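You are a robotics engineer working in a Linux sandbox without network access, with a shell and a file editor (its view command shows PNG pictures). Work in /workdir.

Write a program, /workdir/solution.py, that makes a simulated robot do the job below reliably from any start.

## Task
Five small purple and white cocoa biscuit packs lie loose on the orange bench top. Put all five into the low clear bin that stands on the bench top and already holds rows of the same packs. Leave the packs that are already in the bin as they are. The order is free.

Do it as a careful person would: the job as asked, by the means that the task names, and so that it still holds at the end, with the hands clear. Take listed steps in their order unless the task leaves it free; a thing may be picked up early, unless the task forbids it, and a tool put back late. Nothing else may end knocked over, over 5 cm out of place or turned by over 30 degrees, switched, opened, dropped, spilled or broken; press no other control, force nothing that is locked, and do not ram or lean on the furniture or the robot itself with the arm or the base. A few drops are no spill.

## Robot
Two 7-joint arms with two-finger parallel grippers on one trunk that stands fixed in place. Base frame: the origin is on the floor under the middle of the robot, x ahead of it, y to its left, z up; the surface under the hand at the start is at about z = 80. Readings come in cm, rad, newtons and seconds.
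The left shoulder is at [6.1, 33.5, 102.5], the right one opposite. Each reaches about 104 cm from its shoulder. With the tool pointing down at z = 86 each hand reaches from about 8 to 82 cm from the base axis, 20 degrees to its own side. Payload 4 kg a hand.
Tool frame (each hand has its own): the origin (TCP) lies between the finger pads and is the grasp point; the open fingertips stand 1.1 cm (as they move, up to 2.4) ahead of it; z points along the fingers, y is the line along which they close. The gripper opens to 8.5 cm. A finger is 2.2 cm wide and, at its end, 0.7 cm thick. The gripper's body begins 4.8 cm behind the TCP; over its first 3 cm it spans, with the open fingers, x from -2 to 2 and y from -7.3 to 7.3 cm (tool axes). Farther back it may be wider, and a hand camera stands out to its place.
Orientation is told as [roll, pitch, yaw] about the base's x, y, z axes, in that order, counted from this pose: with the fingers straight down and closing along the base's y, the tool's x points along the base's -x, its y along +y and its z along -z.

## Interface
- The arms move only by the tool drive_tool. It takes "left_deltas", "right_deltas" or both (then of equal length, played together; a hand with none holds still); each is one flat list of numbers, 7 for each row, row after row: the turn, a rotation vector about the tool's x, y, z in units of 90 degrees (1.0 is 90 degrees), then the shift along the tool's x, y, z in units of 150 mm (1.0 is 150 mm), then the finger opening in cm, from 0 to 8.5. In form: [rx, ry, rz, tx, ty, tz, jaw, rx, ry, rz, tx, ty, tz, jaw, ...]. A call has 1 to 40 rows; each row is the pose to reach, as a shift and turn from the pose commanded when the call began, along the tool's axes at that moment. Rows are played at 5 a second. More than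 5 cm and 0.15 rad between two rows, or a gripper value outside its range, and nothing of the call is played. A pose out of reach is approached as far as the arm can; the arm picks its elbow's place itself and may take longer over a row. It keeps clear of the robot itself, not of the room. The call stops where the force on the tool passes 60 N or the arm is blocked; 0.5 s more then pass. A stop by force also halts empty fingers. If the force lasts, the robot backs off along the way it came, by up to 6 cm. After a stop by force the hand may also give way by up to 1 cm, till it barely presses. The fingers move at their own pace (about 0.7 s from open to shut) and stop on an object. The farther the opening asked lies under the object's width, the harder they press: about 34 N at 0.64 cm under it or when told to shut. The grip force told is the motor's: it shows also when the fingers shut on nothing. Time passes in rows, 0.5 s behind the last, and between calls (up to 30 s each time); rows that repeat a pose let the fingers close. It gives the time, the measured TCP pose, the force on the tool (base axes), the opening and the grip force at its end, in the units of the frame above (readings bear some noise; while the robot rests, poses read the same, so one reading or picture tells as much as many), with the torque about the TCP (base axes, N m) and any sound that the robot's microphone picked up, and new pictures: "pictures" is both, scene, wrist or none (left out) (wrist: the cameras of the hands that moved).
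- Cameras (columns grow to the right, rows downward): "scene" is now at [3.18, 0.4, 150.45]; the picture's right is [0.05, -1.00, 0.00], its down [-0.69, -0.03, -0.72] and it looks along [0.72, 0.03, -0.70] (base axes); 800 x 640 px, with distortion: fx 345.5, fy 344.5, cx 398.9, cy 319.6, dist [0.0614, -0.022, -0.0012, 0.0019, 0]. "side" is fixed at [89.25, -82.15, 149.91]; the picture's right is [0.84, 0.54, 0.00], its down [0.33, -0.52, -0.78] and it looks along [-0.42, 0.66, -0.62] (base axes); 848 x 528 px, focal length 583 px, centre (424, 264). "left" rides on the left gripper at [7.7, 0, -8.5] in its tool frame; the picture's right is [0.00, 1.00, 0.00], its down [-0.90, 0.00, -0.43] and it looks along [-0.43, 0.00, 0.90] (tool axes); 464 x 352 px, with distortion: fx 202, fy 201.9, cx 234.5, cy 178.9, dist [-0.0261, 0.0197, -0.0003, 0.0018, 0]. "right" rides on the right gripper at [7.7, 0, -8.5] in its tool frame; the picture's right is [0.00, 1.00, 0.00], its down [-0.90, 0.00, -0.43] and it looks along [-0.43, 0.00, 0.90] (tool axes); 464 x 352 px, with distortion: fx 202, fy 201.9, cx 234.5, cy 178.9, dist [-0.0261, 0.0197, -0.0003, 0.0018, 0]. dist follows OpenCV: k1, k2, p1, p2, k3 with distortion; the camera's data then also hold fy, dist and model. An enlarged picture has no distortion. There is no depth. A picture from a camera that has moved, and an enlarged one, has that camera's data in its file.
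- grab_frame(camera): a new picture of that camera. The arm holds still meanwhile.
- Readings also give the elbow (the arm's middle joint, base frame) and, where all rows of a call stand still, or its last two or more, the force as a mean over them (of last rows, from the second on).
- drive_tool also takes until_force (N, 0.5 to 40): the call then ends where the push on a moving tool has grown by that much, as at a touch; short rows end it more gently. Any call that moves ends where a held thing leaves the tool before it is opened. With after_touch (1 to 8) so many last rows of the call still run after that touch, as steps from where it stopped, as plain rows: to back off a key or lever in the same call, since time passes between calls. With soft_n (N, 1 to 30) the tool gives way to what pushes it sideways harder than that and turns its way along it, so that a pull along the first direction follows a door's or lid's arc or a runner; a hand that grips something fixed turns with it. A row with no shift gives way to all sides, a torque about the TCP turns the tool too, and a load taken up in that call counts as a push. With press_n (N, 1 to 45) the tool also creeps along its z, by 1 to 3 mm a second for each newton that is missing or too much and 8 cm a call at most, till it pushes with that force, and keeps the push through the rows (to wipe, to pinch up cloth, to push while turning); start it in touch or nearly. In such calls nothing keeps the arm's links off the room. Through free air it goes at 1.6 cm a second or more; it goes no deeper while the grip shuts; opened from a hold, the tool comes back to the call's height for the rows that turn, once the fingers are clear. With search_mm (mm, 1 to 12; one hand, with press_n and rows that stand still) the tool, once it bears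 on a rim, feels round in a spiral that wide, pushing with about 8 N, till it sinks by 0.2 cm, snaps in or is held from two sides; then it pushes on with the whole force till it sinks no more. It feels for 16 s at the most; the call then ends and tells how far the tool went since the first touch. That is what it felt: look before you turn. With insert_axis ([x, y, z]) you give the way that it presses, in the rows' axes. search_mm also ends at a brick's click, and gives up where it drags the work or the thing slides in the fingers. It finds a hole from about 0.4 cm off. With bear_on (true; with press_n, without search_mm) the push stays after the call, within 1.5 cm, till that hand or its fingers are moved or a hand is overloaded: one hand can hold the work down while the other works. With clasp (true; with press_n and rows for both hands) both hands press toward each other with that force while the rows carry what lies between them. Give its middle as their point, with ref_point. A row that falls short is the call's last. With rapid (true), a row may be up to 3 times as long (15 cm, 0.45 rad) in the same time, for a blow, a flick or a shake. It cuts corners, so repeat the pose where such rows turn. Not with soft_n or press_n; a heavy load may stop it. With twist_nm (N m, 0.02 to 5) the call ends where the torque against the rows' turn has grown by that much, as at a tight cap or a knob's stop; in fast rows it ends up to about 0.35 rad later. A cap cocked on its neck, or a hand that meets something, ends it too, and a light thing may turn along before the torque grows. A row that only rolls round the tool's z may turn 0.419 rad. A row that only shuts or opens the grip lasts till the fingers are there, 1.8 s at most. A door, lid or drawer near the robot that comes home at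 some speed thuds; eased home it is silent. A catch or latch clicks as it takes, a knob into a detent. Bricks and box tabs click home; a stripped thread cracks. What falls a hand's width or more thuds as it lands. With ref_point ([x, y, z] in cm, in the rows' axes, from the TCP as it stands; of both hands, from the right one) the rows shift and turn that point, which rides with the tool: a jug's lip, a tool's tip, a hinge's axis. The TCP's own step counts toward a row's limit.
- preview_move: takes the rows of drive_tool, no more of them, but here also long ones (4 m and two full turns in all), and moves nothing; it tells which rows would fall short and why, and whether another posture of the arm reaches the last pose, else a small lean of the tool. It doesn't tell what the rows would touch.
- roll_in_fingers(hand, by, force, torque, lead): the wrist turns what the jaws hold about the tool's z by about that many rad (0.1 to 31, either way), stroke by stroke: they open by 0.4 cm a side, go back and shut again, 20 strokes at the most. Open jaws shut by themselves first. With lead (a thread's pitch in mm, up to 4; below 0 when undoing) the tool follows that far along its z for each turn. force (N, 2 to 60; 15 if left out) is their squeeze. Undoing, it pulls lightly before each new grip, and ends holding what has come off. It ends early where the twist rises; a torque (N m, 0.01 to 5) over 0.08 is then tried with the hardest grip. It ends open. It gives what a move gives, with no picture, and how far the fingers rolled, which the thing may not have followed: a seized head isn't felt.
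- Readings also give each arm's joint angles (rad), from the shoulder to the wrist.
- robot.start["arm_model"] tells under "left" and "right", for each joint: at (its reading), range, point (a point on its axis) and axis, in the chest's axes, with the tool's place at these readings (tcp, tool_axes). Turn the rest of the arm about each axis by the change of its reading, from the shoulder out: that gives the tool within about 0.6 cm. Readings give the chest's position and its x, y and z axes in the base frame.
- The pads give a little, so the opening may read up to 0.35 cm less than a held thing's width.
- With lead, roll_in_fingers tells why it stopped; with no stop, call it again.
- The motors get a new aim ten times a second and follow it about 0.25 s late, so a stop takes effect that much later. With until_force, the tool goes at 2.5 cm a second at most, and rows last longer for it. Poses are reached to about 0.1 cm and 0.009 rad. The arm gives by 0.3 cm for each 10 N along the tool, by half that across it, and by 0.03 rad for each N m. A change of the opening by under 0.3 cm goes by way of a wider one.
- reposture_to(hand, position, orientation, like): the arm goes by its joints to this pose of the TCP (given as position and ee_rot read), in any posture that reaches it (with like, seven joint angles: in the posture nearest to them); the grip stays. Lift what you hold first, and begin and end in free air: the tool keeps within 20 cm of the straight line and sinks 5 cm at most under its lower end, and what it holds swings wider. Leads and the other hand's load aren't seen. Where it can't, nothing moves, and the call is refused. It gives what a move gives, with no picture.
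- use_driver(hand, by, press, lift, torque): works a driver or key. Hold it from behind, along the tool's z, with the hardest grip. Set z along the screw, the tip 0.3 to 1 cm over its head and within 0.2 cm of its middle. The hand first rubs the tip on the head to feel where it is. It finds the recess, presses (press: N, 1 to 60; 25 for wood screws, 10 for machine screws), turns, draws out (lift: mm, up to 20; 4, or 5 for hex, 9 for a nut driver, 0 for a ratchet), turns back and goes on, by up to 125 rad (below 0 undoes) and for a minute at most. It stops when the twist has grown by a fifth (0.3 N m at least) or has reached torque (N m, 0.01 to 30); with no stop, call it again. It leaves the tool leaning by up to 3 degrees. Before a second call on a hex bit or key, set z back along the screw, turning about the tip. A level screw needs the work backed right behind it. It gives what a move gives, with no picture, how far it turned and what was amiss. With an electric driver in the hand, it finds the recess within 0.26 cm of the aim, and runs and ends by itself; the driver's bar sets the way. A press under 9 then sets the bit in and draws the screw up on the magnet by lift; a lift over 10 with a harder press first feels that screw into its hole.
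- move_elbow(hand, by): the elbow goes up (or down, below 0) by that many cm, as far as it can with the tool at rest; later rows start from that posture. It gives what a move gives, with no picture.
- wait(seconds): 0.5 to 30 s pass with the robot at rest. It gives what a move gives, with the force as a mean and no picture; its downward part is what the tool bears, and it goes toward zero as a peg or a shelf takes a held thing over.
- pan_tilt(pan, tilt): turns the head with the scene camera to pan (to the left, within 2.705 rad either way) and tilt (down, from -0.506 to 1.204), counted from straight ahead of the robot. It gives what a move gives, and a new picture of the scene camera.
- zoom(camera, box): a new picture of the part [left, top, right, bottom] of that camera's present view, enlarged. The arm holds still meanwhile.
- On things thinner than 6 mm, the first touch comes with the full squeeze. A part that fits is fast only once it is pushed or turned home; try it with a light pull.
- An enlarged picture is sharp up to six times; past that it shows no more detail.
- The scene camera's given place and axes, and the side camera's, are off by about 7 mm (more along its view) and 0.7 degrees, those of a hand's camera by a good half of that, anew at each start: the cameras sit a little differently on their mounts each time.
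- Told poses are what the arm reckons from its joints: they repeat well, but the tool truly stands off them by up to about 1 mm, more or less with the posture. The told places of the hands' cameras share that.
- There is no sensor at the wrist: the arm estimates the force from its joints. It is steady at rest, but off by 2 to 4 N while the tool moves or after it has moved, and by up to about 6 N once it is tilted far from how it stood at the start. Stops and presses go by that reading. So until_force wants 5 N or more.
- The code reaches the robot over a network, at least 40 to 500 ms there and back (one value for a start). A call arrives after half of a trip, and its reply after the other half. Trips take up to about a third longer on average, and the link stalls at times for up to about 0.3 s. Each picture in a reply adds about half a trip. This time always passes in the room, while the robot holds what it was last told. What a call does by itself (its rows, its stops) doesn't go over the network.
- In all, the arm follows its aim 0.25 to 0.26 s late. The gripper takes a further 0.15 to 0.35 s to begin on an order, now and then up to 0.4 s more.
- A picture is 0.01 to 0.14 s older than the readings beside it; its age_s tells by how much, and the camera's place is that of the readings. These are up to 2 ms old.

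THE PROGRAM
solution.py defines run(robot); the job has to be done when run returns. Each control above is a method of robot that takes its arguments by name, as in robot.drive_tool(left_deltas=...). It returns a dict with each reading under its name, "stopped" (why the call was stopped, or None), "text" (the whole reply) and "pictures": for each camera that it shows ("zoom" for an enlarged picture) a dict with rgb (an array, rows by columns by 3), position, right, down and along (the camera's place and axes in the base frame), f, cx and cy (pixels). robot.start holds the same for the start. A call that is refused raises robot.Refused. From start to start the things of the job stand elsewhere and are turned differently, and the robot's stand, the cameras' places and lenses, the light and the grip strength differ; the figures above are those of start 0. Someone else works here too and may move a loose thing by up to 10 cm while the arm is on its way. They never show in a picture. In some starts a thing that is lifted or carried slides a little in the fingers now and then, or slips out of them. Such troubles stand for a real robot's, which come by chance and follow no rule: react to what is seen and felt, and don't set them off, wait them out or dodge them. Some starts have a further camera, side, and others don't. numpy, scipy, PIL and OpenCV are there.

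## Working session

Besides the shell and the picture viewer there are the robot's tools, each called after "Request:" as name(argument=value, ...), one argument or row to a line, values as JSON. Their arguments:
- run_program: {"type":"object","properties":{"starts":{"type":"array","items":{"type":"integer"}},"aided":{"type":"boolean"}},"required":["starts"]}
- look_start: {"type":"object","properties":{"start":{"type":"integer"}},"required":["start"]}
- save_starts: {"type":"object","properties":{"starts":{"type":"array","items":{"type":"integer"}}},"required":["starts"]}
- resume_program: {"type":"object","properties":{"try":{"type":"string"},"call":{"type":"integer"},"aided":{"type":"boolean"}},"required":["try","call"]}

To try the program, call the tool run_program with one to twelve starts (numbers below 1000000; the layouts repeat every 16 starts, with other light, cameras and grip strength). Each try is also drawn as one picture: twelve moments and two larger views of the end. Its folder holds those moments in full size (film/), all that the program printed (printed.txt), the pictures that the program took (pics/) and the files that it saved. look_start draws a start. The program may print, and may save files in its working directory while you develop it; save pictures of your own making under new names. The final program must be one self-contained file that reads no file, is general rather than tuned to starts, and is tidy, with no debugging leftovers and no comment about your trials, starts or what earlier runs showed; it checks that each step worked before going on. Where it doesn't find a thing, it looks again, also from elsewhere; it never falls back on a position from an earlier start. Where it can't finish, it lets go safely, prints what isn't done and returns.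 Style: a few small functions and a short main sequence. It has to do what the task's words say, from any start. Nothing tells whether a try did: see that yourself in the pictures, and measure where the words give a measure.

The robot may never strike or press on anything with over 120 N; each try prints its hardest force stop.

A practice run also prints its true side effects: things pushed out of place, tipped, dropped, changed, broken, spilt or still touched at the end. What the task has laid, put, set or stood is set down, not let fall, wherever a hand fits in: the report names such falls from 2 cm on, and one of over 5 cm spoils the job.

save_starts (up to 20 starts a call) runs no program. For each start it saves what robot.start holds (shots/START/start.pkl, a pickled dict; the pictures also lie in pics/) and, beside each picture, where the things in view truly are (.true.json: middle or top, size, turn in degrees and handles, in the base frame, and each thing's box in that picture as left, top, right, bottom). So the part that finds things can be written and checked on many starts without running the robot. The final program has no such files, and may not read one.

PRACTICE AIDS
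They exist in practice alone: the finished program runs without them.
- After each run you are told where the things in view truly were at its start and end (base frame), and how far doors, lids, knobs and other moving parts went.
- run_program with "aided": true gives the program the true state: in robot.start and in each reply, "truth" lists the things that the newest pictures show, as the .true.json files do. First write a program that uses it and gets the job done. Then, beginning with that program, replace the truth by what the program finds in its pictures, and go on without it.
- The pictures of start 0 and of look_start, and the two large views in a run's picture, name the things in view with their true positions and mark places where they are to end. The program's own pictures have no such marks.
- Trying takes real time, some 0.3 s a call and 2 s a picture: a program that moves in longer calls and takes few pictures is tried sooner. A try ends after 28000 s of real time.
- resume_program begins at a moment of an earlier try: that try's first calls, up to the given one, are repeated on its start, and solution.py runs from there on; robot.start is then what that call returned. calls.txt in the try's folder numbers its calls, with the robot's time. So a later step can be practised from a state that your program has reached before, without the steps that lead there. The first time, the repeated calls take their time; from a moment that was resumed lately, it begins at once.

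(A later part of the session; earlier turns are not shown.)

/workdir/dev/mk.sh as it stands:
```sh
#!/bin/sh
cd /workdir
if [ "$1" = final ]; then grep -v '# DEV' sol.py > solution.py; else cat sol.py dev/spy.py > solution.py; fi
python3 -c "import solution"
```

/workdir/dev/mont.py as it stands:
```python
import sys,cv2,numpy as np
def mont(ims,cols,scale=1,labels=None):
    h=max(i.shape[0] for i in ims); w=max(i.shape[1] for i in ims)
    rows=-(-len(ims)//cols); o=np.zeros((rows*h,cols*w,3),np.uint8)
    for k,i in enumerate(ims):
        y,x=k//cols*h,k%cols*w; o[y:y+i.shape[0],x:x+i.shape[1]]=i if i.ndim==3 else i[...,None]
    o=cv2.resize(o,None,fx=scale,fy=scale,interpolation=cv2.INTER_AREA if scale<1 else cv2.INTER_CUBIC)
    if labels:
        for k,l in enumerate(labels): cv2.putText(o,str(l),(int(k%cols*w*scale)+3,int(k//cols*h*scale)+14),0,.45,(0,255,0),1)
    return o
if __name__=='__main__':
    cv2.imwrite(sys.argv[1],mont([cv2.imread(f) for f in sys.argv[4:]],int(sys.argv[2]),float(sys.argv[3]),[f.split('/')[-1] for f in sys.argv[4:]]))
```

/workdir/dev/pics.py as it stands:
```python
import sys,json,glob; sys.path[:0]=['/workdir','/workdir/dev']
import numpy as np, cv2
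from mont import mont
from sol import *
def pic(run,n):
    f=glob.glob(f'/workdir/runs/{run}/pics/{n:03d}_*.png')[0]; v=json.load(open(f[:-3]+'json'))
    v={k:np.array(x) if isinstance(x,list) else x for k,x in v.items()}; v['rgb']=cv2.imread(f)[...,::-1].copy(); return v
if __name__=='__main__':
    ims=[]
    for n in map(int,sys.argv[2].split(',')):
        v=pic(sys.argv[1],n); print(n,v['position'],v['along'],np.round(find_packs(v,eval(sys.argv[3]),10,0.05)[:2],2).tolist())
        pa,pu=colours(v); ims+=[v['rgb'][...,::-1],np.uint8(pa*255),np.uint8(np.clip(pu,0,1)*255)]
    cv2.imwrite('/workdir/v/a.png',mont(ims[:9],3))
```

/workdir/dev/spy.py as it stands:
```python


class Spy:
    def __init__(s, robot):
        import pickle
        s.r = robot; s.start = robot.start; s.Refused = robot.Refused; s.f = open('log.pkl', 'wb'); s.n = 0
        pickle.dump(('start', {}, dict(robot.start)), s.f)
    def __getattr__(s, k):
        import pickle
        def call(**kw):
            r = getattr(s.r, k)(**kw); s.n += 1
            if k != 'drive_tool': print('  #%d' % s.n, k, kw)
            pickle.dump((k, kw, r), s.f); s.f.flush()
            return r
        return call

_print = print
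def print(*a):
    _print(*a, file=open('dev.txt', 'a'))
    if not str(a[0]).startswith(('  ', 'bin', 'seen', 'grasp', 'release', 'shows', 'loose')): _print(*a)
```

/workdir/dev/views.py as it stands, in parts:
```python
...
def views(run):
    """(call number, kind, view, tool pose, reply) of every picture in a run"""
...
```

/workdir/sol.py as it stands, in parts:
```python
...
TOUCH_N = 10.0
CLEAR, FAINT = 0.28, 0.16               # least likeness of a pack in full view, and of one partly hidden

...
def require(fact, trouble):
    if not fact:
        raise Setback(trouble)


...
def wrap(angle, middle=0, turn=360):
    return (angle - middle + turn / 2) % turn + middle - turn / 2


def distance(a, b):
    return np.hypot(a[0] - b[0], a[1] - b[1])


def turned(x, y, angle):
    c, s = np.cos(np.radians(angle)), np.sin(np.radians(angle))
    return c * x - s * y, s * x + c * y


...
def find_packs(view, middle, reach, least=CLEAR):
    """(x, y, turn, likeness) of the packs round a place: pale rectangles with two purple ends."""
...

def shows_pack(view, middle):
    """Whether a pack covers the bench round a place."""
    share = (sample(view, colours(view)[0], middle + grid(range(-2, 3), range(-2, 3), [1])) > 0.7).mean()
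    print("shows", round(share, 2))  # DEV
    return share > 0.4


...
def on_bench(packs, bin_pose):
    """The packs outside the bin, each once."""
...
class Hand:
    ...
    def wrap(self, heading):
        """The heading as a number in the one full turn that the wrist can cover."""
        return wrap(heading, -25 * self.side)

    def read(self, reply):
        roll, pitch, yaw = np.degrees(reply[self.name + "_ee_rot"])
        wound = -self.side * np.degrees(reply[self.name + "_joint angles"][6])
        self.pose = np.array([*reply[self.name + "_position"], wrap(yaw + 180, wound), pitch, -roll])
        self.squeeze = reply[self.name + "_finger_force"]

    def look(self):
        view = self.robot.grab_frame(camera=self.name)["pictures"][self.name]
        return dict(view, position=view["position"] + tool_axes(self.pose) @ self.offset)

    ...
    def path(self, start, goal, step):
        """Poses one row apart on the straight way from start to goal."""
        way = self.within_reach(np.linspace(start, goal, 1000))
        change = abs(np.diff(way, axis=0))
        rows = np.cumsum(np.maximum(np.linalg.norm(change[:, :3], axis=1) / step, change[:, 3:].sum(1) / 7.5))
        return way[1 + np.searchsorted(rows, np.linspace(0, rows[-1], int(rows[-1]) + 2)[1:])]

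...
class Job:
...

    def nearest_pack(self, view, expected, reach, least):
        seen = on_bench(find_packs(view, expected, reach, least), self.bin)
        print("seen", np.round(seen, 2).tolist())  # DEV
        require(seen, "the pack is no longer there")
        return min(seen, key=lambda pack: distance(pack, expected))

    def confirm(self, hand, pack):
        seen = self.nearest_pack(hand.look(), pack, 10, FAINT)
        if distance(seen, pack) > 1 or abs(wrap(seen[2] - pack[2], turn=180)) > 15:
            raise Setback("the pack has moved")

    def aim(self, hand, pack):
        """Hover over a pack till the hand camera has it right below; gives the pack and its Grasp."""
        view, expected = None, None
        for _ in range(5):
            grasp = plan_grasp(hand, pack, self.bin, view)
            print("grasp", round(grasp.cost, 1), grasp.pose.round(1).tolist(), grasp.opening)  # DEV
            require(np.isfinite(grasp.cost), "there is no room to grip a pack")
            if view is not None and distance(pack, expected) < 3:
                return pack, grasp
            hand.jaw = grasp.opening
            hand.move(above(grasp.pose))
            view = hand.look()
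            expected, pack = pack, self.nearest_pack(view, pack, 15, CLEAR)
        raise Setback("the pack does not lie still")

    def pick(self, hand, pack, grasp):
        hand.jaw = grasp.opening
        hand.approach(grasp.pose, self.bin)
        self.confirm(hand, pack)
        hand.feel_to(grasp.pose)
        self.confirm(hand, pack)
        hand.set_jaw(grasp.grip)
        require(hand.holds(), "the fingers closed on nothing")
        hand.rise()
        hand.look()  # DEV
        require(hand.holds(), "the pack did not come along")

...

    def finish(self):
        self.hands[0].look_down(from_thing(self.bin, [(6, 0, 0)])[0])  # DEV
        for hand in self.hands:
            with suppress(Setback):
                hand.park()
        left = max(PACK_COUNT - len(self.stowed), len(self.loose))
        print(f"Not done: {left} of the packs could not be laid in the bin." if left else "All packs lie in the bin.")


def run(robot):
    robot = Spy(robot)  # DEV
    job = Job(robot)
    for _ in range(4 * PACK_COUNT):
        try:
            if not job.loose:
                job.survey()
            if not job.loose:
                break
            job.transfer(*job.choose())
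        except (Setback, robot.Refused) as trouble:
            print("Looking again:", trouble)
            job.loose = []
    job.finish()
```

View /workdir/v/a.png

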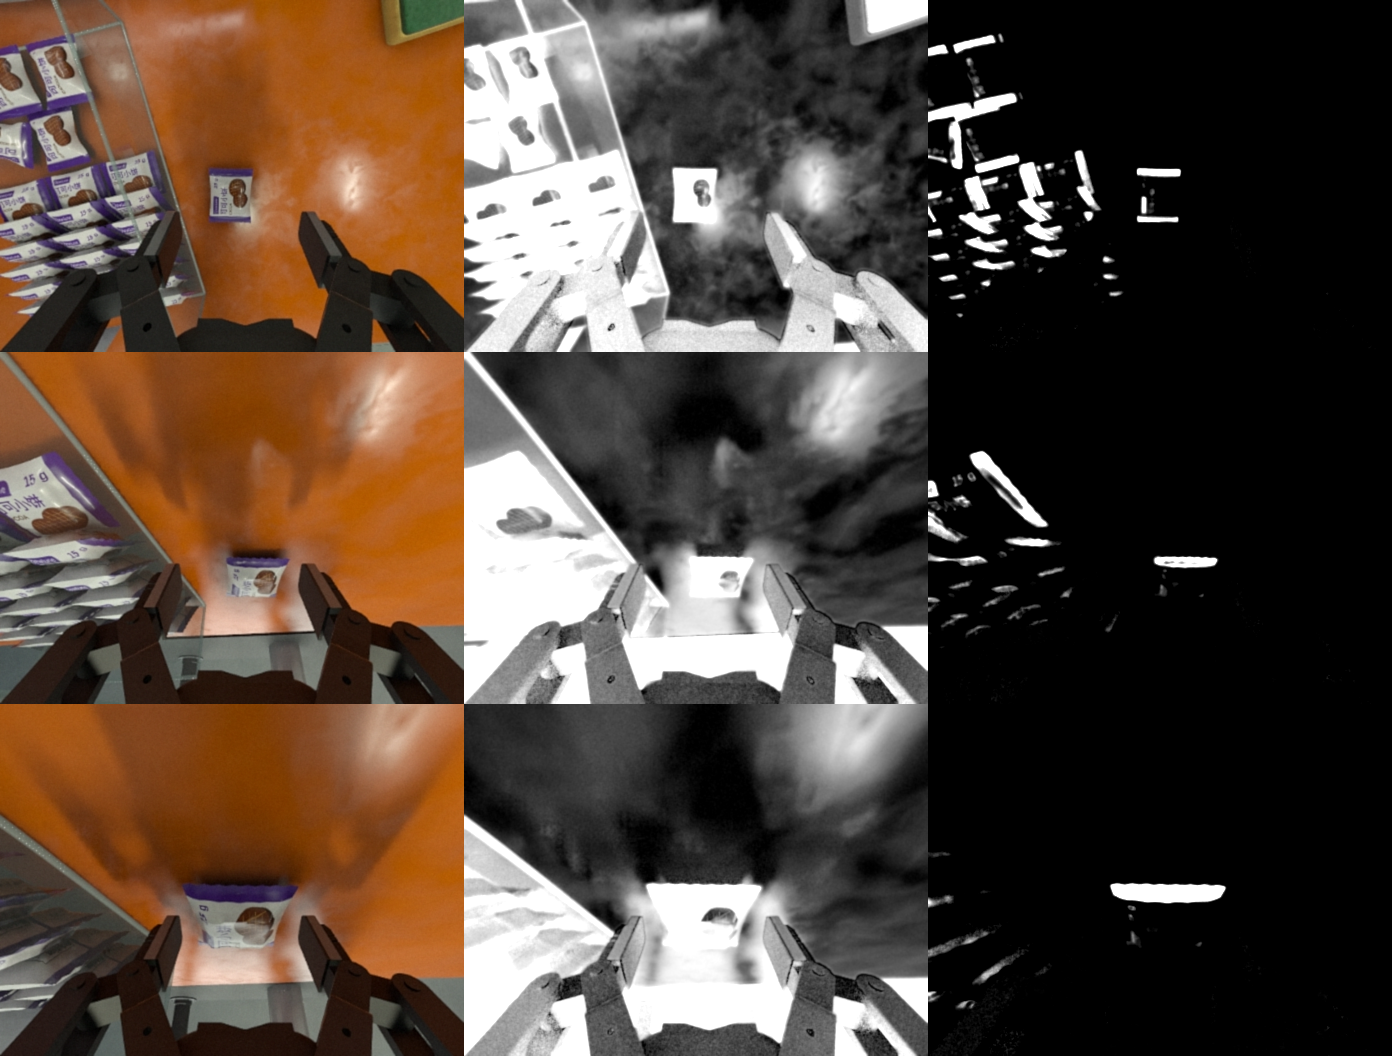

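```bash
cd /workdir && cp sol.py dev/sol_v5.py && cp solution.py dev/final_v1.py && python3 - <<'E'
s=open('sol.py').read()
def rep(a,b):
    global s
    assert s.count(a)==1,(s.count(a),a)
    s=s.replace(a,b)
def between(a,b): return s[s.index(a):s.index(b)]
rep("CLEAR, FAINT = 0.28, 0.16               # least likeness of a pack in full view, and of one partly hidden",
    "CLEAR, FAINT, TRACE = 0.28, 0.16, 0.07          # least likeness of a pack: the surer its place, the less")
rep(between('    def nearest_pack','    def aim'),'''    def nearest_pack(self, view, expected):
        seen = [pack for pack in on_bench(find_packs(view, expected, 15, FAINT), self.bin)
                if pack[3] > CLEAR or distance(pack, expected) < 3]
        print("seen", np.round(seen, 2).tolist())  # DEV
        require(seen, "the pack is no longer there")
        return min(seen, key=lambda pack: distance(pack, expected))

''')
rep("self.nearest_pack(view, pack, 15, CLEAR)","self.nearest_pack(view, pack)")
s=s.replace("        self.confirm(hand, pack)\n",'        require(lies_as_before(hand.look(), pack), "the pack has moved")\n')
rep('def shows_pack','''def lies_as_before(view, pack):
    return any(distance(seen, pack) < 1 and abs(wrap(seen[2] - pack[2], turn=180)) < 15
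               for seen in find_packs(view, pack, 10, TRACE))


def shows_pack''')
rep('''    def finish(self):
''','''    def start_afresh(self):
        """Forget where the loose packs lay, and favour other poses than the present ones."""
        self.loose = []
        for hand in self.hands:
            hand.failed.append(hand.goal)

    def finish(self):
''')
rep('''            print("Looking again:", trouble)
            job.loose = []
''','''            print("Looking again:", trouble)
            job.start_afresh()
''')
open('sol.py','w').write(s)
E
python3 dev/fake.py
cat > dev/t_conf.py <<'E'
import sys; sys.path.insert(0,'/workdir/dev')
from views import *
rng=np.random.default_rng(0); N=bad=0
for run in sys.argv[1:]:
    run=run.split('/')[-1]; V={x[0]:x for x in views(run)}; o=[]; lines=open(f'/workdir/runs/{run}/dev.txt').read().split('\n')
    for j,l in enumerate(lines):
        if l.startswith('seen'):
            n=int(lines[j-1].split()[0][1:]); i,k,v,p,r=V[n]
            if p[2]>95: pack=min(map(np.array,eval(l[5:])),key=lambda q:distance(q,p)); continue
            ok=lies_as_before(v,pack); was='Looking' not in lines[j+1]; o.append('.' if ok and was else 'M' if ok==was else 'X')
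            for _ in range(2):   # a place 2..10 cm off must be rejected
                q=pack.copy(); q[:2]+=turned(rng.uniform(2,10),0,rng.uniform(0,360)); N+=1; bad+=lies_as_before(v,q)
    print(run,''.join(o))
print('false accepts',bad,'of',N)
E
python3 dev/t_conf.py runs/011*; python3 - <<'E'
import sys; sys.path.insert(0,'dev')
from pics import *
print([lies_as_before(pic('015_start106',n),np.array(p)) for n,p in ((113,(65.2,-26.6,172)),(126,(57.3,-27.5,172)),(129,(57.3,-27.5,172)),(144,(57.3,-27.5,172)))])
E
```

```text
0 193 107 ['All packs lie in the bin.']
2 197 107 ['All packs lie in the bin.']
9 188 107 ['All packs lie in the bin.']
011_start13 ..........
011_start16 ..........
011_start17 ..M........
011_start18 ........M..
011_start19 ..........
011_start20 M..........
011_start21 ..........
011_start22 ..........
011_start25 ..........
011_start29 ..M........
011_start31 ..........
011_start41 ......M....
false accepts 1 of 250
[False, True, True, True]
```

```bash
cd /workdir && dev/mk.sh final && md5sum solution.py && grep -c "DEV\|Spy" solution.py; awk 'length>120' solution.py
```

```text
7bfa315b4abd9a6d0677289ae74be850  solution.py
0
```

Request:
run_program(
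  starts=[106,112,113,114,115,116,117,118,119,120,121,122],
)

```text
start 106: the program ran to its end; ended at 265 s after 126 calls; force stops 0; side effects: none; picture: runs/016_start106/film.png
truly, at the start (base frame, cm): cocoa biscuit pack middle [65.3, -26.1, 81.0], turned -99.0 degrees; biscuit bin middle [68.2, -6.0, 85.7], turned -84.0 degrees; cocoa biscuit pack middle [70.0, 20.0, 81.0], turned -90.0 degrees; cocoa biscuit pack middle [61.0, 30.0, 81.0], turned -90.0 degrees; cocoa biscuit pack middle [74.0, 33.3, 81.0], turned -104.0 degrees; cocoa biscuit pack middle [68.6, -36.3, 81.0], turned -87.0 degrees; cocoa biscuit pack middle [52.3, -15.4, 82.7], turned -175.0 degrees; cocoa biscuit pack middle [51.6, -7.6, 82.7], turned -174.0 degrees; cocoa biscuit pack middle [50.8, 0.1, 82.7], turned -174.0 degrees; cocoa biscuit pack middle [53.5, 0.3, 82.7], turned -174.0 degrees; cocoa biscuit pack middle [55.0, -15.2, 82.7], turned -175.0 degrees; cocoa biscuit pack middle [54.2, -7.4, 82.7], turned -174.0 degrees; cocoa biscuit pack middle [56.1, 0.6, 82.7], turned -174.0 degrees; cocoa biscuit pack middle [57.6, -14.8, 82.7], turned -175.0 degrees; cocoa biscuit pack middle [58.8, 0.9, 82.7], turned -174.0 degrees; cocoa biscuit pack middle [56.9, -7.2, 82.7], turned -174.0 degrees
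truly, at the end (base frame, cm): cocoa biscuit pack middle [78.2, -12.0, 81.5]; biscuit bin middle [68.2, -6.0, 85.7], turned -84.0 degrees; cocoa biscuit pack middle [76.2, -5.5, 81.4]; cocoa biscuit pack middle [83.6, -7.8, 81.5]; cocoa biscuit pack middle [83.0, -1.8, 81.4]; cocoa biscuit pack middle [76.5, 2.2, 81.4]
truly, parts that move: left bench drawer slides from 0 (shut) to 380 (open) mm: 0 at the start, 0 to 0 on the way, 0 at the end; scan key slides from 0 (shut) to 2 (open) mm: -0 at the start, -0 to -0 on the way, -0 at the end; right bench drawer slides from 0 (shut) to 380 (open) mm: 0 at the start, 0 to 0 on the way, 0 at the end
Looking again: the pack did not come along
All packs lie in the bin.

start 112: the program ran to its end; ended at 203 s after 114 calls; force stops 0; side effects: none; picture: runs/016_start112/film.png
truly, at the start (base frame, cm): cocoa biscuit pack middle [70.1, -37.9, 81.0], turned -66.0 degrees; biscuit bin middle [63.1, -8.8, 85.7], turned -123.0 degrees; cocoa biscuit pack middle [70.0, 20.0, 81.0], turned -90.0 degrees; cocoa biscuit pack middle [61.0, 30.0, 81.0], turned -90.0 degrees; cocoa biscuit pack middle [45.3, 37.5, 81.0], turned -49.0 degrees; cocoa biscuit pack middle [54.3, -44.1, 81.0], turned 43.0 degrees; cocoa biscuit pack middle [53.3, 6.8, 82.7], turned 147.0 degrees; cocoa biscuit pack middle [55.5, 5.3, 82.7], turned 147.0 degrees; cocoa biscuit pack middle [49.1, 0.3, 82.7], turned 147.0 degrees; cocoa biscuit pack middle [57.7, 3.9, 82.7], turned 147.0 degrees; cocoa biscuit pack middle [51.3, -1.2, 82.7], turned 147.0 degrees; cocoa biscuit pack middle [53.5, -2.7, 82.7], turned 147.0 degrees; cocoa biscuit pack middle [60.0, 2.5, 82.7], turned 147.0 degrees; cocoa biscuit pack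 middle [44.8, -6.3, 82.7], turned 147.0 degrees; cocoa biscuit pack middle [55.8, -4.1, 82.7], turned 147.0 degrees; cocoa biscuit pack middle [47.1, -7.7, 82.7], turned 147.0 degrees
truly, at the end (base frame, cm): cocoa biscuit pack middle [74.1, -7.3, 81.5]; biscuit bin middle [63.1, -8.8, 85.7], turned -123.0 degrees; cocoa biscuit pack middle [77.6, -14.5, 81.4]; cocoa biscuit pack middle [69.8, -13.0, 81.4]; cocoa biscuit pack middle [74.2, -19.7, 81.4]; cocoa biscuit pack middle [66.2, -19.4, 81.5]
truly, parts that move: left bench drawer slides from 0 (shut) to 380 (open) mm: 0 at the start, 0 to 0 on the way, 0 at the end; scan key slides from 0 (shut) to 2 (open) mm: -0 at the start, -0 to -0 on the way, -0 at the end; right bench drawer slides from 0 (shut) to 380 (open) mm: 0 at the start, 0 to 0 on the way, 0 at the end
Looking again: the pack has moved
All packs lie in the bin.

start 113: the program ran to its end; ended at 180 s after 104 calls; force stops 0; side effects: none; picture: runs/016_start113/film.png
truly, at the start (base frame, cm): cocoa biscuit pack middle [70.1, -42.0, 81.0], turned -94.0 degrees; biscuit bin middle [70.1, -6.5, 85.7], turned 89.0 degrees; cocoa biscuit pack middle [75.0, 15.0, 81.0], turned -90.0 degrees; cocoa biscuit pack middle [66.0, 25.0, 81.0], turned -90.0 degrees; cocoa biscuit pack middle [50.0, 30.0, 81.0], turned 115.0 degrees; cocoa biscuit pack middle [77.6, -54.1, 81.0], turned -99.0 degrees; cocoa biscuit pack middle [69.6, 1.3, 81.4], turned -1.0 degrees; cocoa biscuit pack middle [73.2, 1.2, 82.3], turned -1.0 degrees
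truly, at the end (base frame, cm): cocoa biscuit pack middle [61.7, -14.0, 81.5]; biscuit bin middle [70.1, -6.5, 85.7], turned 89.0 degrees; cocoa biscuit pack middle [54.9, -3.1, 81.4]; cocoa biscuit pack middle [62.1, -6.3, 81.5]; cocoa biscuit pack middle [54.8, -10.1, 81.4]; cocoa biscuit pack middle [61.8, 0.5, 81.4]
truly, parts that move: left bench drawer slides from 0 (shut) to 380 (open) mm: 0 at the start, 0 to 0 on the way, 0 at the end; scan key slides from 0 (shut) to 2 (open) mm: -0 at the start, -0 to -0 on the way, -0 at the end; right bench drawer slides from 0 (shut) to 380 (open) mm: 0 at the start, 0 to 0 on the way, 0 at the end
All packs lie in the bin.

start 114: the program ran to its end; ended at 353 s after 157 calls; force stops 0; side effects: none; picture: runs/016_start114/film.png
truly, at the start (base frame, cm): cocoa biscuit pack middle [77.7, -24.0, 81.0], turned -18.0 degrees; biscuit bin middle [56.4, 3.7, 85.7], turned 176.0 degrees; cocoa biscuit pack middle [75.0, 20.0, 81.0], turned -90.0 degrees; cocoa biscuit pack middle [66.0, 30.0, 81.0], turned -90.0 degrees; cocoa biscuit pack middle [69.5, 40.6, 81.0], turned 97.0 degrees; cocoa biscuit pack middle [77.2, -41.4, 81.0], turned -89.0 degrees; cocoa biscuit pack middle [49.9, 20.9, 82.7], turned 86.0 degrees; cocoa biscuit pack middle [49.6, 18.3, 82.7], turned 86.0 degrees; cocoa biscuit pack middle [49.5, 15.6, 82.7], turned 86.0 degrees; cocoa biscuit pack middle [49.3, 12.9, 82.7], turned 86.0 degrees; cocoa biscuit pack middle [49.0, 10.2, 82.6], turned 86.0 degrees; cocoa biscuit pack middle [48.9, 7.3, 82.3], turned 86.0 degrees; cocoa biscuit pack middle [57.4, 17.7, 82.7], turned 86.0 degrees; cocoa biscuit pack middle [57.7, 20.3, 82.7], turned 86.0 degrees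; cocoa biscuit pack middle [48.6, 3.6, 81.4], turned 85.0 degrees; cocoa biscuit pack middle [57.2, 15.0, 82.7], turned 86.0 degrees
truly, at the end (base frame, cm): cocoa biscuit pack middle [48.5, -3.9, 81.5]; biscuit bin middle [56.4, 3.7, 85.7], turned 176.0 degrees; cocoa biscuit pack middle [51.4, -11.2, 81.4]; cocoa biscuit pack middle [58.0, -11.8, 81.4]; cocoa biscuit pack middle [55.0, -4.1, 81.5]; cocoa biscuit pack middle [62.5, -5.1, 81.5]
truly, parts that move: left bench drawer slides from 0 (shut) to 380 (open) mm: 0 at the start, 0 to 0 on the way, 0 at the end; scan key slides from 0 (shut) to 2 (open) mm: -0 at the start, -0 to -0 on the way, -0 at the end; right bench drawer slides from 0 (shut) to 380 (open) mm: 0 at the start, 0 to 0 on the way, 0 at the end
Looking again: the pack has moved
Looking again: the pack did not come along
Looking again: the pack did not come along
All packs lie in the bin.

start 115: the program ran to its end; ended at 207 s after 105 calls; force stops 0; side effects: none; picture: runs/016_start115/film.png
truly, at the start (base frame, cm): cocoa biscuit pack middle [73.8, -48.0, 81.0], turned -179.0 degrees; biscuit bin middle [57.0, 1.4, 85.7], turned -87.0 degrees; cocoa biscuit pack middle [75.0, 20.0, 81.0], turned -90.0 degrees; cocoa biscuit pack middle [66.0, 30.0, 81.0], turned -90.0 degrees; cocoa biscuit pack middle [52.1, 21.2, 81.0], turned -53.0 degrees; cocoa biscuit pack middle [67.2, -29.6, 81.0], turned -46.0 degrees; cocoa biscuit pack middle [39.9, 8.1, 82.7], turned -176.0 degrees; cocoa biscuit pack middle [42.5, 8.3, 82.7], turned -176.0 degrees; cocoa biscuit pack middle [45.2, 8.4, 82.7], turned -176.0 degrees; cocoa biscuit pack middle [47.8, 8.7, 82.7], turned -176.0 degrees; cocoa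 biscuit pack middle [40.3, 0.4, 82.7], turned -176.0 degrees; cocoa biscuit pack middle [43.0, 0.5, 82.7], turned -176.0 degrees; cocoa biscuit pack middle [50.6, 8.8, 82.6], turned -176.0 degrees; cocoa biscuit pack middle [45.6, 0.7, 82.7], turned -176.0 degrees; cocoa biscuit pack middle [48.3, 0.9, 82.7], turned -176.0 degrees; cocoa biscuit pack middle [53.5, 8.9, 82.3], turned -176.0 degrees
truly, at the end (base frame, cm): cocoa biscuit pack middle [71.0, 5.6, 81.4]; biscuit bin middle [57.0, 1.4, 85.7], turned -87.0 degrees; cocoa biscuit pack middle [65.0, 10.2, 81.4]; cocoa biscuit pack middle [64.5, 1.9, 81.5]; cocoa biscuit pack middle [65.8, -5.6, 81.5]; cocoa biscuit pack middle [72.4, -0.5, 81.4]
truly, parts that move: right bench drawer slides from 0 (shut) to 380 (open) mm: 0 at the start, 0 to 0 on the way, 0 at the end; scan key slides from 0 (shut) to 2 (open) mm: -0 at the start, -0 to -0 on the way, -0 at the end; left bench drawer slides from 0 (shut) to 380 (open) mm: 0 at the start, 0 to 0 on the way, 0 at the end
All packs lie in the bin.

start 116: the program ran to its end; ended at 198 s after 105 calls; force stops 0; side effects: none; picture: runs/016_start116/film.png
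truly, at the start (base frame, cm): cocoa biscuit pack middle [45.7, -55.3, 81.0], turned 165.0 degrees; biscuit bin middle [71.6, -11.3, 85.7], turned -114.0 degrees; cocoa biscuit pack middle [75.0, 15.0, 81.0], turned -90.0 degrees; cocoa biscuit pack middle [66.0, 25.0, 81.0], turned -90.0 degrees; cocoa biscuit pack middle [52.6, 30.8, 81.0], turned -63.0 degrees; cocoa biscuit pack middle [75.5, -43.1, 81.0], turned 82.0 degrees; cocoa biscuit pack middle [59.5, 2.6, 82.7], turned 156.0 degrees; cocoa biscuit pack middle [61.9, 1.5, 82.7], turned 156.0 degrees; cocoa biscuit pack middle [56.4, -4.5, 82.7], turned 156.0 degrees; cocoa biscuit pack middle [64.4, 0.4, 82.7], turned 156.0 degrees; cocoa biscuit pack middle [58.8, -5.6, 82.7], turned 156.0 degrees; cocoa biscuit pack middle [61.2, -6.7, 82.7], turned 156.0 degrees; cocoa biscuit pack middle [66.8, -0.6, 82.7], turned 156.0 degrees; cocoa biscuit pack middle [53.1, -11.6, 82.7], turned 156.0 degrees; cocoa biscuit pack middle [55.6, -12.7, 82.7], turned 156.0 degrees; cocoa biscuit pack middle [63.7, -7.7, 82.7], turned 156.0 degrees
truly, at the end (base frame, cm): cocoa biscuit pack middle [76.2, -21.4, 81.4]; biscuit bin middle [71.6, -11.3, 85.7], turned -114.0 degrees; cocoa biscuit pack middle [78.7, -14.6, 81.4]; cocoa biscuit pack middle [86.7, -14.9, 81.4]; cocoa biscuit pack middle [83.9, -20.7, 81.4]; cocoa biscuit pack middle [82.6, -8.0, 81.4]
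truly, parts that move: left bench drawer slides from 0 (shut) to 380 (open) mm: 0 at the start, 0 to 0 on the way, 0 at the end; scan key slides from 0 (shut) to 2 (open) mm: -0 at the start, -0 to -0 on the way, -0 at the end; right bench drawer slides from 0 (shut) to 380 (open) mm: 0 at the start, 0 to 0 on the way, 0 at the end
All packs lie in the bin.

start 117: the program ran to its end; ended at 197 s after 104 calls; force stops 0; side effects: none; picture: runs/016_start117/film.png
truly, at the start (base frame, cm): cocoa biscuit pack middle [46.7, -26.3, 81.0], turned 43.0 degrees; biscuit bin middle [59.3, -1.0, 85.7], turned -85.0 degrees; cocoa biscuit pack middle [70.0, 20.0, 81.0], turned -90.0 degrees; cocoa biscuit pack middle [61.0, 30.0, 81.0], turned -90.0 degrees; cocoa biscuit pack middle [54.8, 41.6, 81.0], turned -92.0 degrees; cocoa biscuit pack middle [63.0, -49.1, 81.0], turned -176.0 degrees; cocoa biscuit pack middle [43.3, -10.2, 82.7], turned -175.0 degrees; cocoa biscuit pack middle [45.9, -10.0, 82.7], turned -175.0 degrees; cocoa biscuit pack middle [42.7, -2.4, 82.7], turned -175.0 degrees; cocoa biscuit pack middle [45.3, -2.2, 82.7], turned -175.0 degrees; cocoa biscuit pack middle [48.6, -9.7, 82.7], turned -175.0 degrees; cocoa biscuit pack middle [42.0, 5.3, 82.7], turned -175.0 degrees; cocoa biscuit pack middle [48.0, -2.0, 82.7], turned -175.0 degrees; cocoa biscuit pack middle [44.7, 5.5, 82.7], turned -175.0 degrees; cocoa biscuit pack middle [51.3, -9.4, 82.7], turned -175.0 degrees; cocoa biscuit pack middle [47.3, 5.8, 82.7], turned -175.0 degrees
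truly, at the end (base frame, cm): cocoa biscuit pack middle [67.4, 7.0, 81.5]; biscuit bin middle [59.3, -1.0, 85.7], turned -85.0 degrees; cocoa biscuit pack middle [74.7, -3.2, 81.4]; cocoa biscuit pack middle [74.1, 3.4, 81.4]; cocoa biscuit pack middle [67.1, -0.4, 81.5]; cocoa biscuit pack middle [68.4, -7.3, 81.5]
truly, parts that move: left bench drawer slides from 0 (shut) to 380 (open) mm: 0 at the start, 0 to 0 on the way, 0 at the end; scan key slides from 0 (shut) to 2 (open) mm: -0 at the start, -0 to -0 on the way, -0 at the end; right bench drawer slides from 0 (shut) to 380 (open) mm: 0 at the start, 0 to 0 on the way, 0 at the end
All packs lie in the bin.

start 118: the program ran to its end; ended at 190 s after 105 calls; force stops 0; side effects: none; picture: runs/016_start118/film.png
truly, at the start (base frame, cm): cocoa biscuit pack middle [70.8, -34.6, 81.0], turned 127.0 degrees; biscuit bin middle [73.4, -13.6, 85.7], turned -87.0 degrees; cocoa biscuit pack middle [75.0, 15.0, 81.0], turned -90.0 degrees; cocoa biscuit pack middle [66.0, 25.0, 81.0], turned -90.0 degrees; cocoa biscuit pack middle [56.3, 36.4, 81.0], turned 81.0 degrees; cocoa biscuit pack middle [75.4, -46.2, 81.0], turned 165.0 degrees; cocoa biscuit pack middle [56.3, -6.7, 82.7], turned -177.0 degrees; cocoa biscuit pack middle [59.0, -6.6, 82.7], turned -177.0 degrees; cocoa biscuit pack middle [61.6, -6.4, 82.7], turned -177.0 degrees; cocoa biscuit pack middle [64.3, -6.2, 82.7], turned -177.0 degrees; cocoa biscuit pack middle [67.1, -6.2, 82.6], turned -177.0 degrees; cocoa biscuit pack middle [56.7, -14.4, 82.7], turned -177.0 degrees; cocoa biscuit pack middle [59.4, -14.3, 82.7], turned -177.0 degrees; cocoa biscuit pack middle [62.0, -14.2, 82.7],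 turned -177.0 degrees; cocoa biscuit pack middle [70.0, -6.0, 82.3], turned -177.0 degrees; cocoa biscuit pack middle [57.1, -22.2, 82.7], turned -177.0 degrees
truly, at the end (base frame, cm): cocoa biscuit pack middle [88.7, -16.5, 81.7]; biscuit bin middle [73.4, -13.6, 85.7], turned -87.0 degrees; cocoa biscuit pack middle [81.4, -12.3, 81.4]; cocoa biscuit pack middle [88.4, -9.6, 81.5]; cocoa biscuit pack middle [83.1, -19.7, 81.4]; cocoa biscuit pack middle [81.4, -5.9, 81.4]
truly, parts that move: left bench drawer slides from 0 (shut) to 380 (open) mm: 0 at the start, 0 to 0 on the way, 0 at the end; scan key slides from 0 (shut) to 2 (open) mm: -0 at the start, -0 to -0 on the way, -0 at the end; right bench drawer slides from 0 (shut) to 380 (open) mm: 0 at the start, 0 to 0 on the way, 0 at the end
All packs lie in the bin.

start 119: the program ran to its end; ended at 205 s after 115 calls; force stops 0; side effects: none; picture: runs/016_start119/film.png
truly, at the start (base frame, cm): cocoa biscuit pack middle [51.2, -42.4, 81.0], turned 85.0 degrees; biscuit bin middle [60.8, -6.2, 85.7], turned -116.0 degrees; cocoa biscuit pack middle [75.0, 20.0, 81.0], turned -90.0 degrees; cocoa biscuit pack middle [66.0, 30.0, 81.0], turned -90.0 degrees; cocoa biscuit pack middle [47.5, 19.9, 81.0], turned -168.0 degrees; cocoa biscuit pack middle [70.8, -40.1, 81.0], turned 164.0 degrees; cocoa biscuit pack middle [47.2, -8.2, 82.7], turned 154.0 degrees; cocoa biscuit pack middle [44.7, -7.1, 82.7], turned 154.0 degrees; cocoa biscuit pack middle [49.6, -9.4, 82.7], turned 154.0 degrees; cocoa biscuit pack middle [42.4, -5.9, 82.7], turned 154.0 degrees; cocoa biscuit pack middle [52.1, -10.6, 82.6], turned 154.0 degrees; cocoa biscuit pack middle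 [54.7, -11.9, 82.3], turned 154.0 degrees; cocoa biscuit pack middle [50.5, -1.3, 82.7], turned 154.0 degrees; cocoa biscuit pack middle [58.0, -13.5, 81.4], turned 154.0 degrees; cocoa biscuit pack middle [48.2, -0.1, 82.7], turned 154.0 degrees; cocoa biscuit pack middle [53.0, -2.4, 82.7], turned 154.0 degrees
truly, at the end (base frame, cm): cocoa biscuit pack middle [71.5, -3.0, 81.5]; biscuit bin middle [60.8, -6.2, 85.7], turned -116.0 degrees; cocoa biscuit pack middle [75.8, -10.1, 81.4]; cocoa biscuit pack middle [67.7, -9.4, 81.5]; cocoa biscuit pack middle [73.2, -15.5, 81.4]; cocoa biscuit pack middle [65.1, -16.2, 81.4]
truly, parts that move: left bench drawer slides from 0 (shut) to 380 (open) mm: 0 at the start, 0 to 0 on the way, 0 at the end; right bench drawer slides from 0 (shut) to 380 (open) mm: 0 at the start, 0 to 0 on the way, 0 at the end; scan key slides from 0 (shut) to 2 (open) mm: -0 at the start, -0 to -0 on the way, -0 at the end
Looking again: the pack has moved
All packs lie in the bin.

start 120: the program ran to its end; ended at 220 s after 104 calls; force stops 0; side effects: none; picture: runs/016_start120/film.png
truly, at the start (base frame, cm): cocoa biscuit pack middle [60.6, -22.0, 81.0], turned 24.0 degrees; biscuit bin middle [59.4, 2.9, 85.7], turned -92.0 degrees; cocoa biscuit pack middle [70.0, 25.0, 81.0], turned -90.0 degrees; cocoa biscuit pack middle [61.0, 35.0, 81.0], turned -90.0 degrees; cocoa biscuit pack middle [56.7, 45.5, 81.0], turned -63.0 degrees; cocoa biscuit pack middle [79.5, -26.2, 81.0], turned 93.0 degrees; cocoa biscuit pack middle [43.0, 11.2, 82.7], turned 178.0 degrees; cocoa biscuit pack middle [42.4, -4.3, 82.7], turned 178.0 degrees; cocoa biscuit pack middle [45.6, 11.1, 82.7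], turned 178.0 degrees; cocoa biscuit pack middle [45.1, -4.4, 82.7], turned 178.0 degrees; cocoa biscuit pack middle [48.3, 11.0, 82.7], turned 178.0 degrees; cocoa biscuit pack middle [47.8, -4.5, 82.7], turned 178.0 degrees; cocoa biscuit pack middle [51.0, 11.0, 82.7], turned 178.0 degrees; cocoa biscuit pack middle [50.4, -4.5, 82.7], turned 178.0 degrees; cocoa biscuit pack middle [42.7, 3.5, 82.7], turned 178.0 degrees; cocoa biscuit pack middle [53.7, 10.9, 82.6], turned 178.0 degrees
truly, at the end (base frame, cm): cocoa biscuit pack middle [66.8, 2.6, 81.5]; biscuit bin middle [59.4, 2.9, 85.7], turned -92.0 degrees; cocoa biscuit pack middle [67.2, -4.7, 81.5]; cocoa biscuit pack middle [74.7, 5.8, 81.4]; cocoa biscuit pack middle [68.1, 9.8, 81.5]; cocoa biscuit pack middle [74.2, -0.3, 81.3]
truly, parts that move: right bench drawer slides from 0 (shut) to 380 (open) mm: 0 at the start, 0 to 0 on the way, 0 at the end; left bench drawer slides from 0 (shut) to 380 (open) mm: 0 at the start, 0 to 0 on the way, 0 at the end
All packs lie in the bin.

start 121: the program ran to its end; ended at 238 s after 116 calls; force stops 0; side effects: none; picture: runs/016_start121/film.png
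truly, at the start (base frame, cm): cocoa biscuit pack middle [58.4, -47.0, 81.0], turned 56.0 degrees; biscuit bin middle [70.7, -9.6, 85.7], turned 101.0 degrees; cocoa biscuit pack middle [80.0, 20.0, 81.0], turned -90.0 degrees; cocoa biscuit pack middle [71.0, 30.0, 81.0], turned -90.0 degrees; cocoa biscuit pack middle [52.4, 23.7, 81.0], turned 42.0 degrees; cocoa biscuit pack middle [84.8, -44.9, 81.0], turned 104.0 degrees
truly, at the end (base frame, cm): cocoa biscuit pack middle [56.7, -14.7, 81.6]; biscuit bin middle [70.7, -9.6, 85.7], turned 101.0 degrees; cocoa biscuit pack middle [63.8, -18.0, 81.5]; cocoa biscuit pack middle [62.8, -10.9, 81.4]; cocoa biscuit pack middle [55.1, -9.0, 81.4]; cocoa biscuit pack middle [60.8, -3.9, 81.4]
truly, parts that move: left bench drawer slides from 0 (shut) to 380 (open) mm: 0 at the start, 0 to 0 on the way, 0 at the end; right bench drawer slides from 0 (shut) to 380 (open) mm: 0 at the start, 0 to 0 on the way, 0 at the end; scan key slides from 0 (shut) to 2 (open) mm: -0 at the start, -0 to -0 on the way, -0 at the end
Looking again: the pack has moved
All packs lie in the bin.

start 122: the program ran to its end; ended at 220 s after 103 calls; force stops 0; side effects: none; picture: runs/016_start122/film.png
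truly, at the start (base frame, cm): cocoa biscuit pack middle [65.3, -26.1, 81.0], turned -99.0 degrees; biscuit bin middle [68.2, -6.0, 85.7], turned -84.0 degrees; cocoa biscuit pack middle [70.0, 20.0, 81.0], turned -90.0 degrees; cocoa biscuit pack middle [61.0, 30.0, 81.0], turned -90.0 degrees; cocoa biscuit pack middle [74.0, 33.3, 81.0], turned -104.0 degrees; cocoa biscuit pack middle [68.6, -36.3, 81.0], turned -87.0 degrees; cocoa biscuit pack middle [52.3, -15.4, 82.7], turned -175.0 degrees; cocoa biscuit pack middle [51.6, -7.6, 82.7], turned -174.0 degrees; cocoa biscuit pack middle [55.0, -15.2, 82.7], turned -175.0 degrees; cocoa biscuit pack middle [54.2, -7.4, 82.7], turned -174.0 degrees; cocoa biscuit pack middle [57.6, -14.8, 82.7], turned -175.0 degrees; cocoa biscuit pack middle [56.9, -7.2, 82.7], turned -174.0 degrees; cocoa biscuit pack middle [50.8, 0.1, 82.7], turned -174.0 degrees; cocoa biscuit pack middle [53.5, 0.3, 82.7], turned -174.0 degrees; cocoa biscuit pack middle [60.3, -14.6, 82.7], turned -175.0 degrees; cocoa biscuit pack middle [59.5, -6.8, 82.7], turned -174.0 degrees
truly, at the end (base frame, cm): cocoa biscuit pack middle [78.3, -12.4, 81.5]; biscuit bin middle [68.2, -6.0, 85.7], turned -84.0 degrees; cocoa biscuit pack middle [83.1, -1.2, 81.4]; cocoa biscuit pack middle [76.0, -5.1, 81.5]; cocoa biscuit pack middle [83.6, -7.7, 81.4]; cocoa biscuit pack middle [76.4, 2.1, 81.4]
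truly, parts that move: left bench drawer slides from 0 (shut) to 380 (open) mm: 0 at the start, 0 to 0 on the way, 0 at the end; scan key slides from 0 (shut) to 2 (open) mm: -0 at the start, -0 to -0 on the way, -0 at the end; right bench drawer slides from 0 (shut) to 380 (open) mm: 0 at the start, 0 to 0 on the way, 0 at the end
All packs lie in the bin.
```

```bash
cd /workdir && md5sum solution.py && wc -l solution.py sol.py && ls runs | tail -30 && ls runs/016_start114 runs/016_start114/pics && cat runs/016_start114/printed.txt && cat runs/016_start106/printed.txt
```

```text
7bfa315b4abd9a6d0677289ae74be850  solution.py
  706 solution.py
  719 sol.py
 1425 total
013_start3
013_start50
013_start6
014_start0
014_start1
014_start15
015_start100
015_start101
015_start102
015_start103
015_start104
015_start105
015_start106
015_start107
015_start108
015_start109
015_start110
015_start111
016_start106
016_start112
016_start113
016_start114
016_start115
016_start116
016_start117
016_start118
016_start119
016_start120
016_start121
016_start122
runs/016_start114:
calls.txt
film
film.png
pics
printed.txt
solution.py

runs/016_start114/pics:
000_left.json
000_left.png
000_right.json
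000_right.png
000_scene.json
000_scene.png
000_side.json
000_side.png
001_left.json
001_left.png
002_right.json
002_right.png
003_scene.json
003_scene.png
008_zoom.json
008_zoom.png
009_zoom.json
009_zoom.png
010_zoom.json
010_zoom.png
011_zoom.json
011_zoom.png
012_zoom.json
012_zoom.png
016_left.json
016_left.png
019_left.json
019_left.png
022_left.json
022_left.png
025_left.json
025_left.png
032_zoom.json
032_zoom.png
040_left.json
040_left.png
043_left.json
043_left.png
047_left.json
047_left.png
051_zoom.json
051_zoom.png
052_zoom.json
052_zoom.png
053_zoom.json
053_zoom.png
054_zoom.json
054_zoom.png
057_left.json
057_left.png
061_left.json
061_left.png
063_left.json
063_left.png
069_zoom.json
069_zoom.png
077_left.json
077_left.png
081_left.json
081_left.png
085_left.json
085_left.png
087_left.json
087_left.png
092_zoom.json
092_zoom.png
099_left.json
099_left.png
103_right.json
103_right.png
106_right.json
106_right.png
109_right.json
109_right.png
120_zoom.json
120_zoom.png
121_zoom.json
121_zoom.png
122_zoom.json
122_zoom.png
123_zoom.json
123_zoom.png
126_right.json
126_right.png
129_right.json
129_right.png
132_right.json
132_right.png
143_zoom.json
143_zoom.png
144_zoom.json
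144_zoom.png
145_zoom.json
145_zoom.png
146_zoom.json
146_zoom.png
149_right.json
149_right.png
152_right.json
152_right.png
154_right.json
154_right.png
159_zoom.json
159_zoom.png
166_right.json
166_right.png
168_right.json
168_right.png
171_right.json
171_right.png
173_right.json
173_right.png
178_zoom.json
178_zoom.png
186_right.json
186_right.png
188_zoom.json
188_zoom.png
189_zoom.json
189_zoom.png
190_zoom.json
190_zoom.png
191_zoom.json
191_zoom.png
Looking again: the pack has moved
Looking again: the pack did not come along
Looking again: the pack did not come along
All packs lie in the bin.
Looking again: the pack did not come along
All packs lie in the bin.
```

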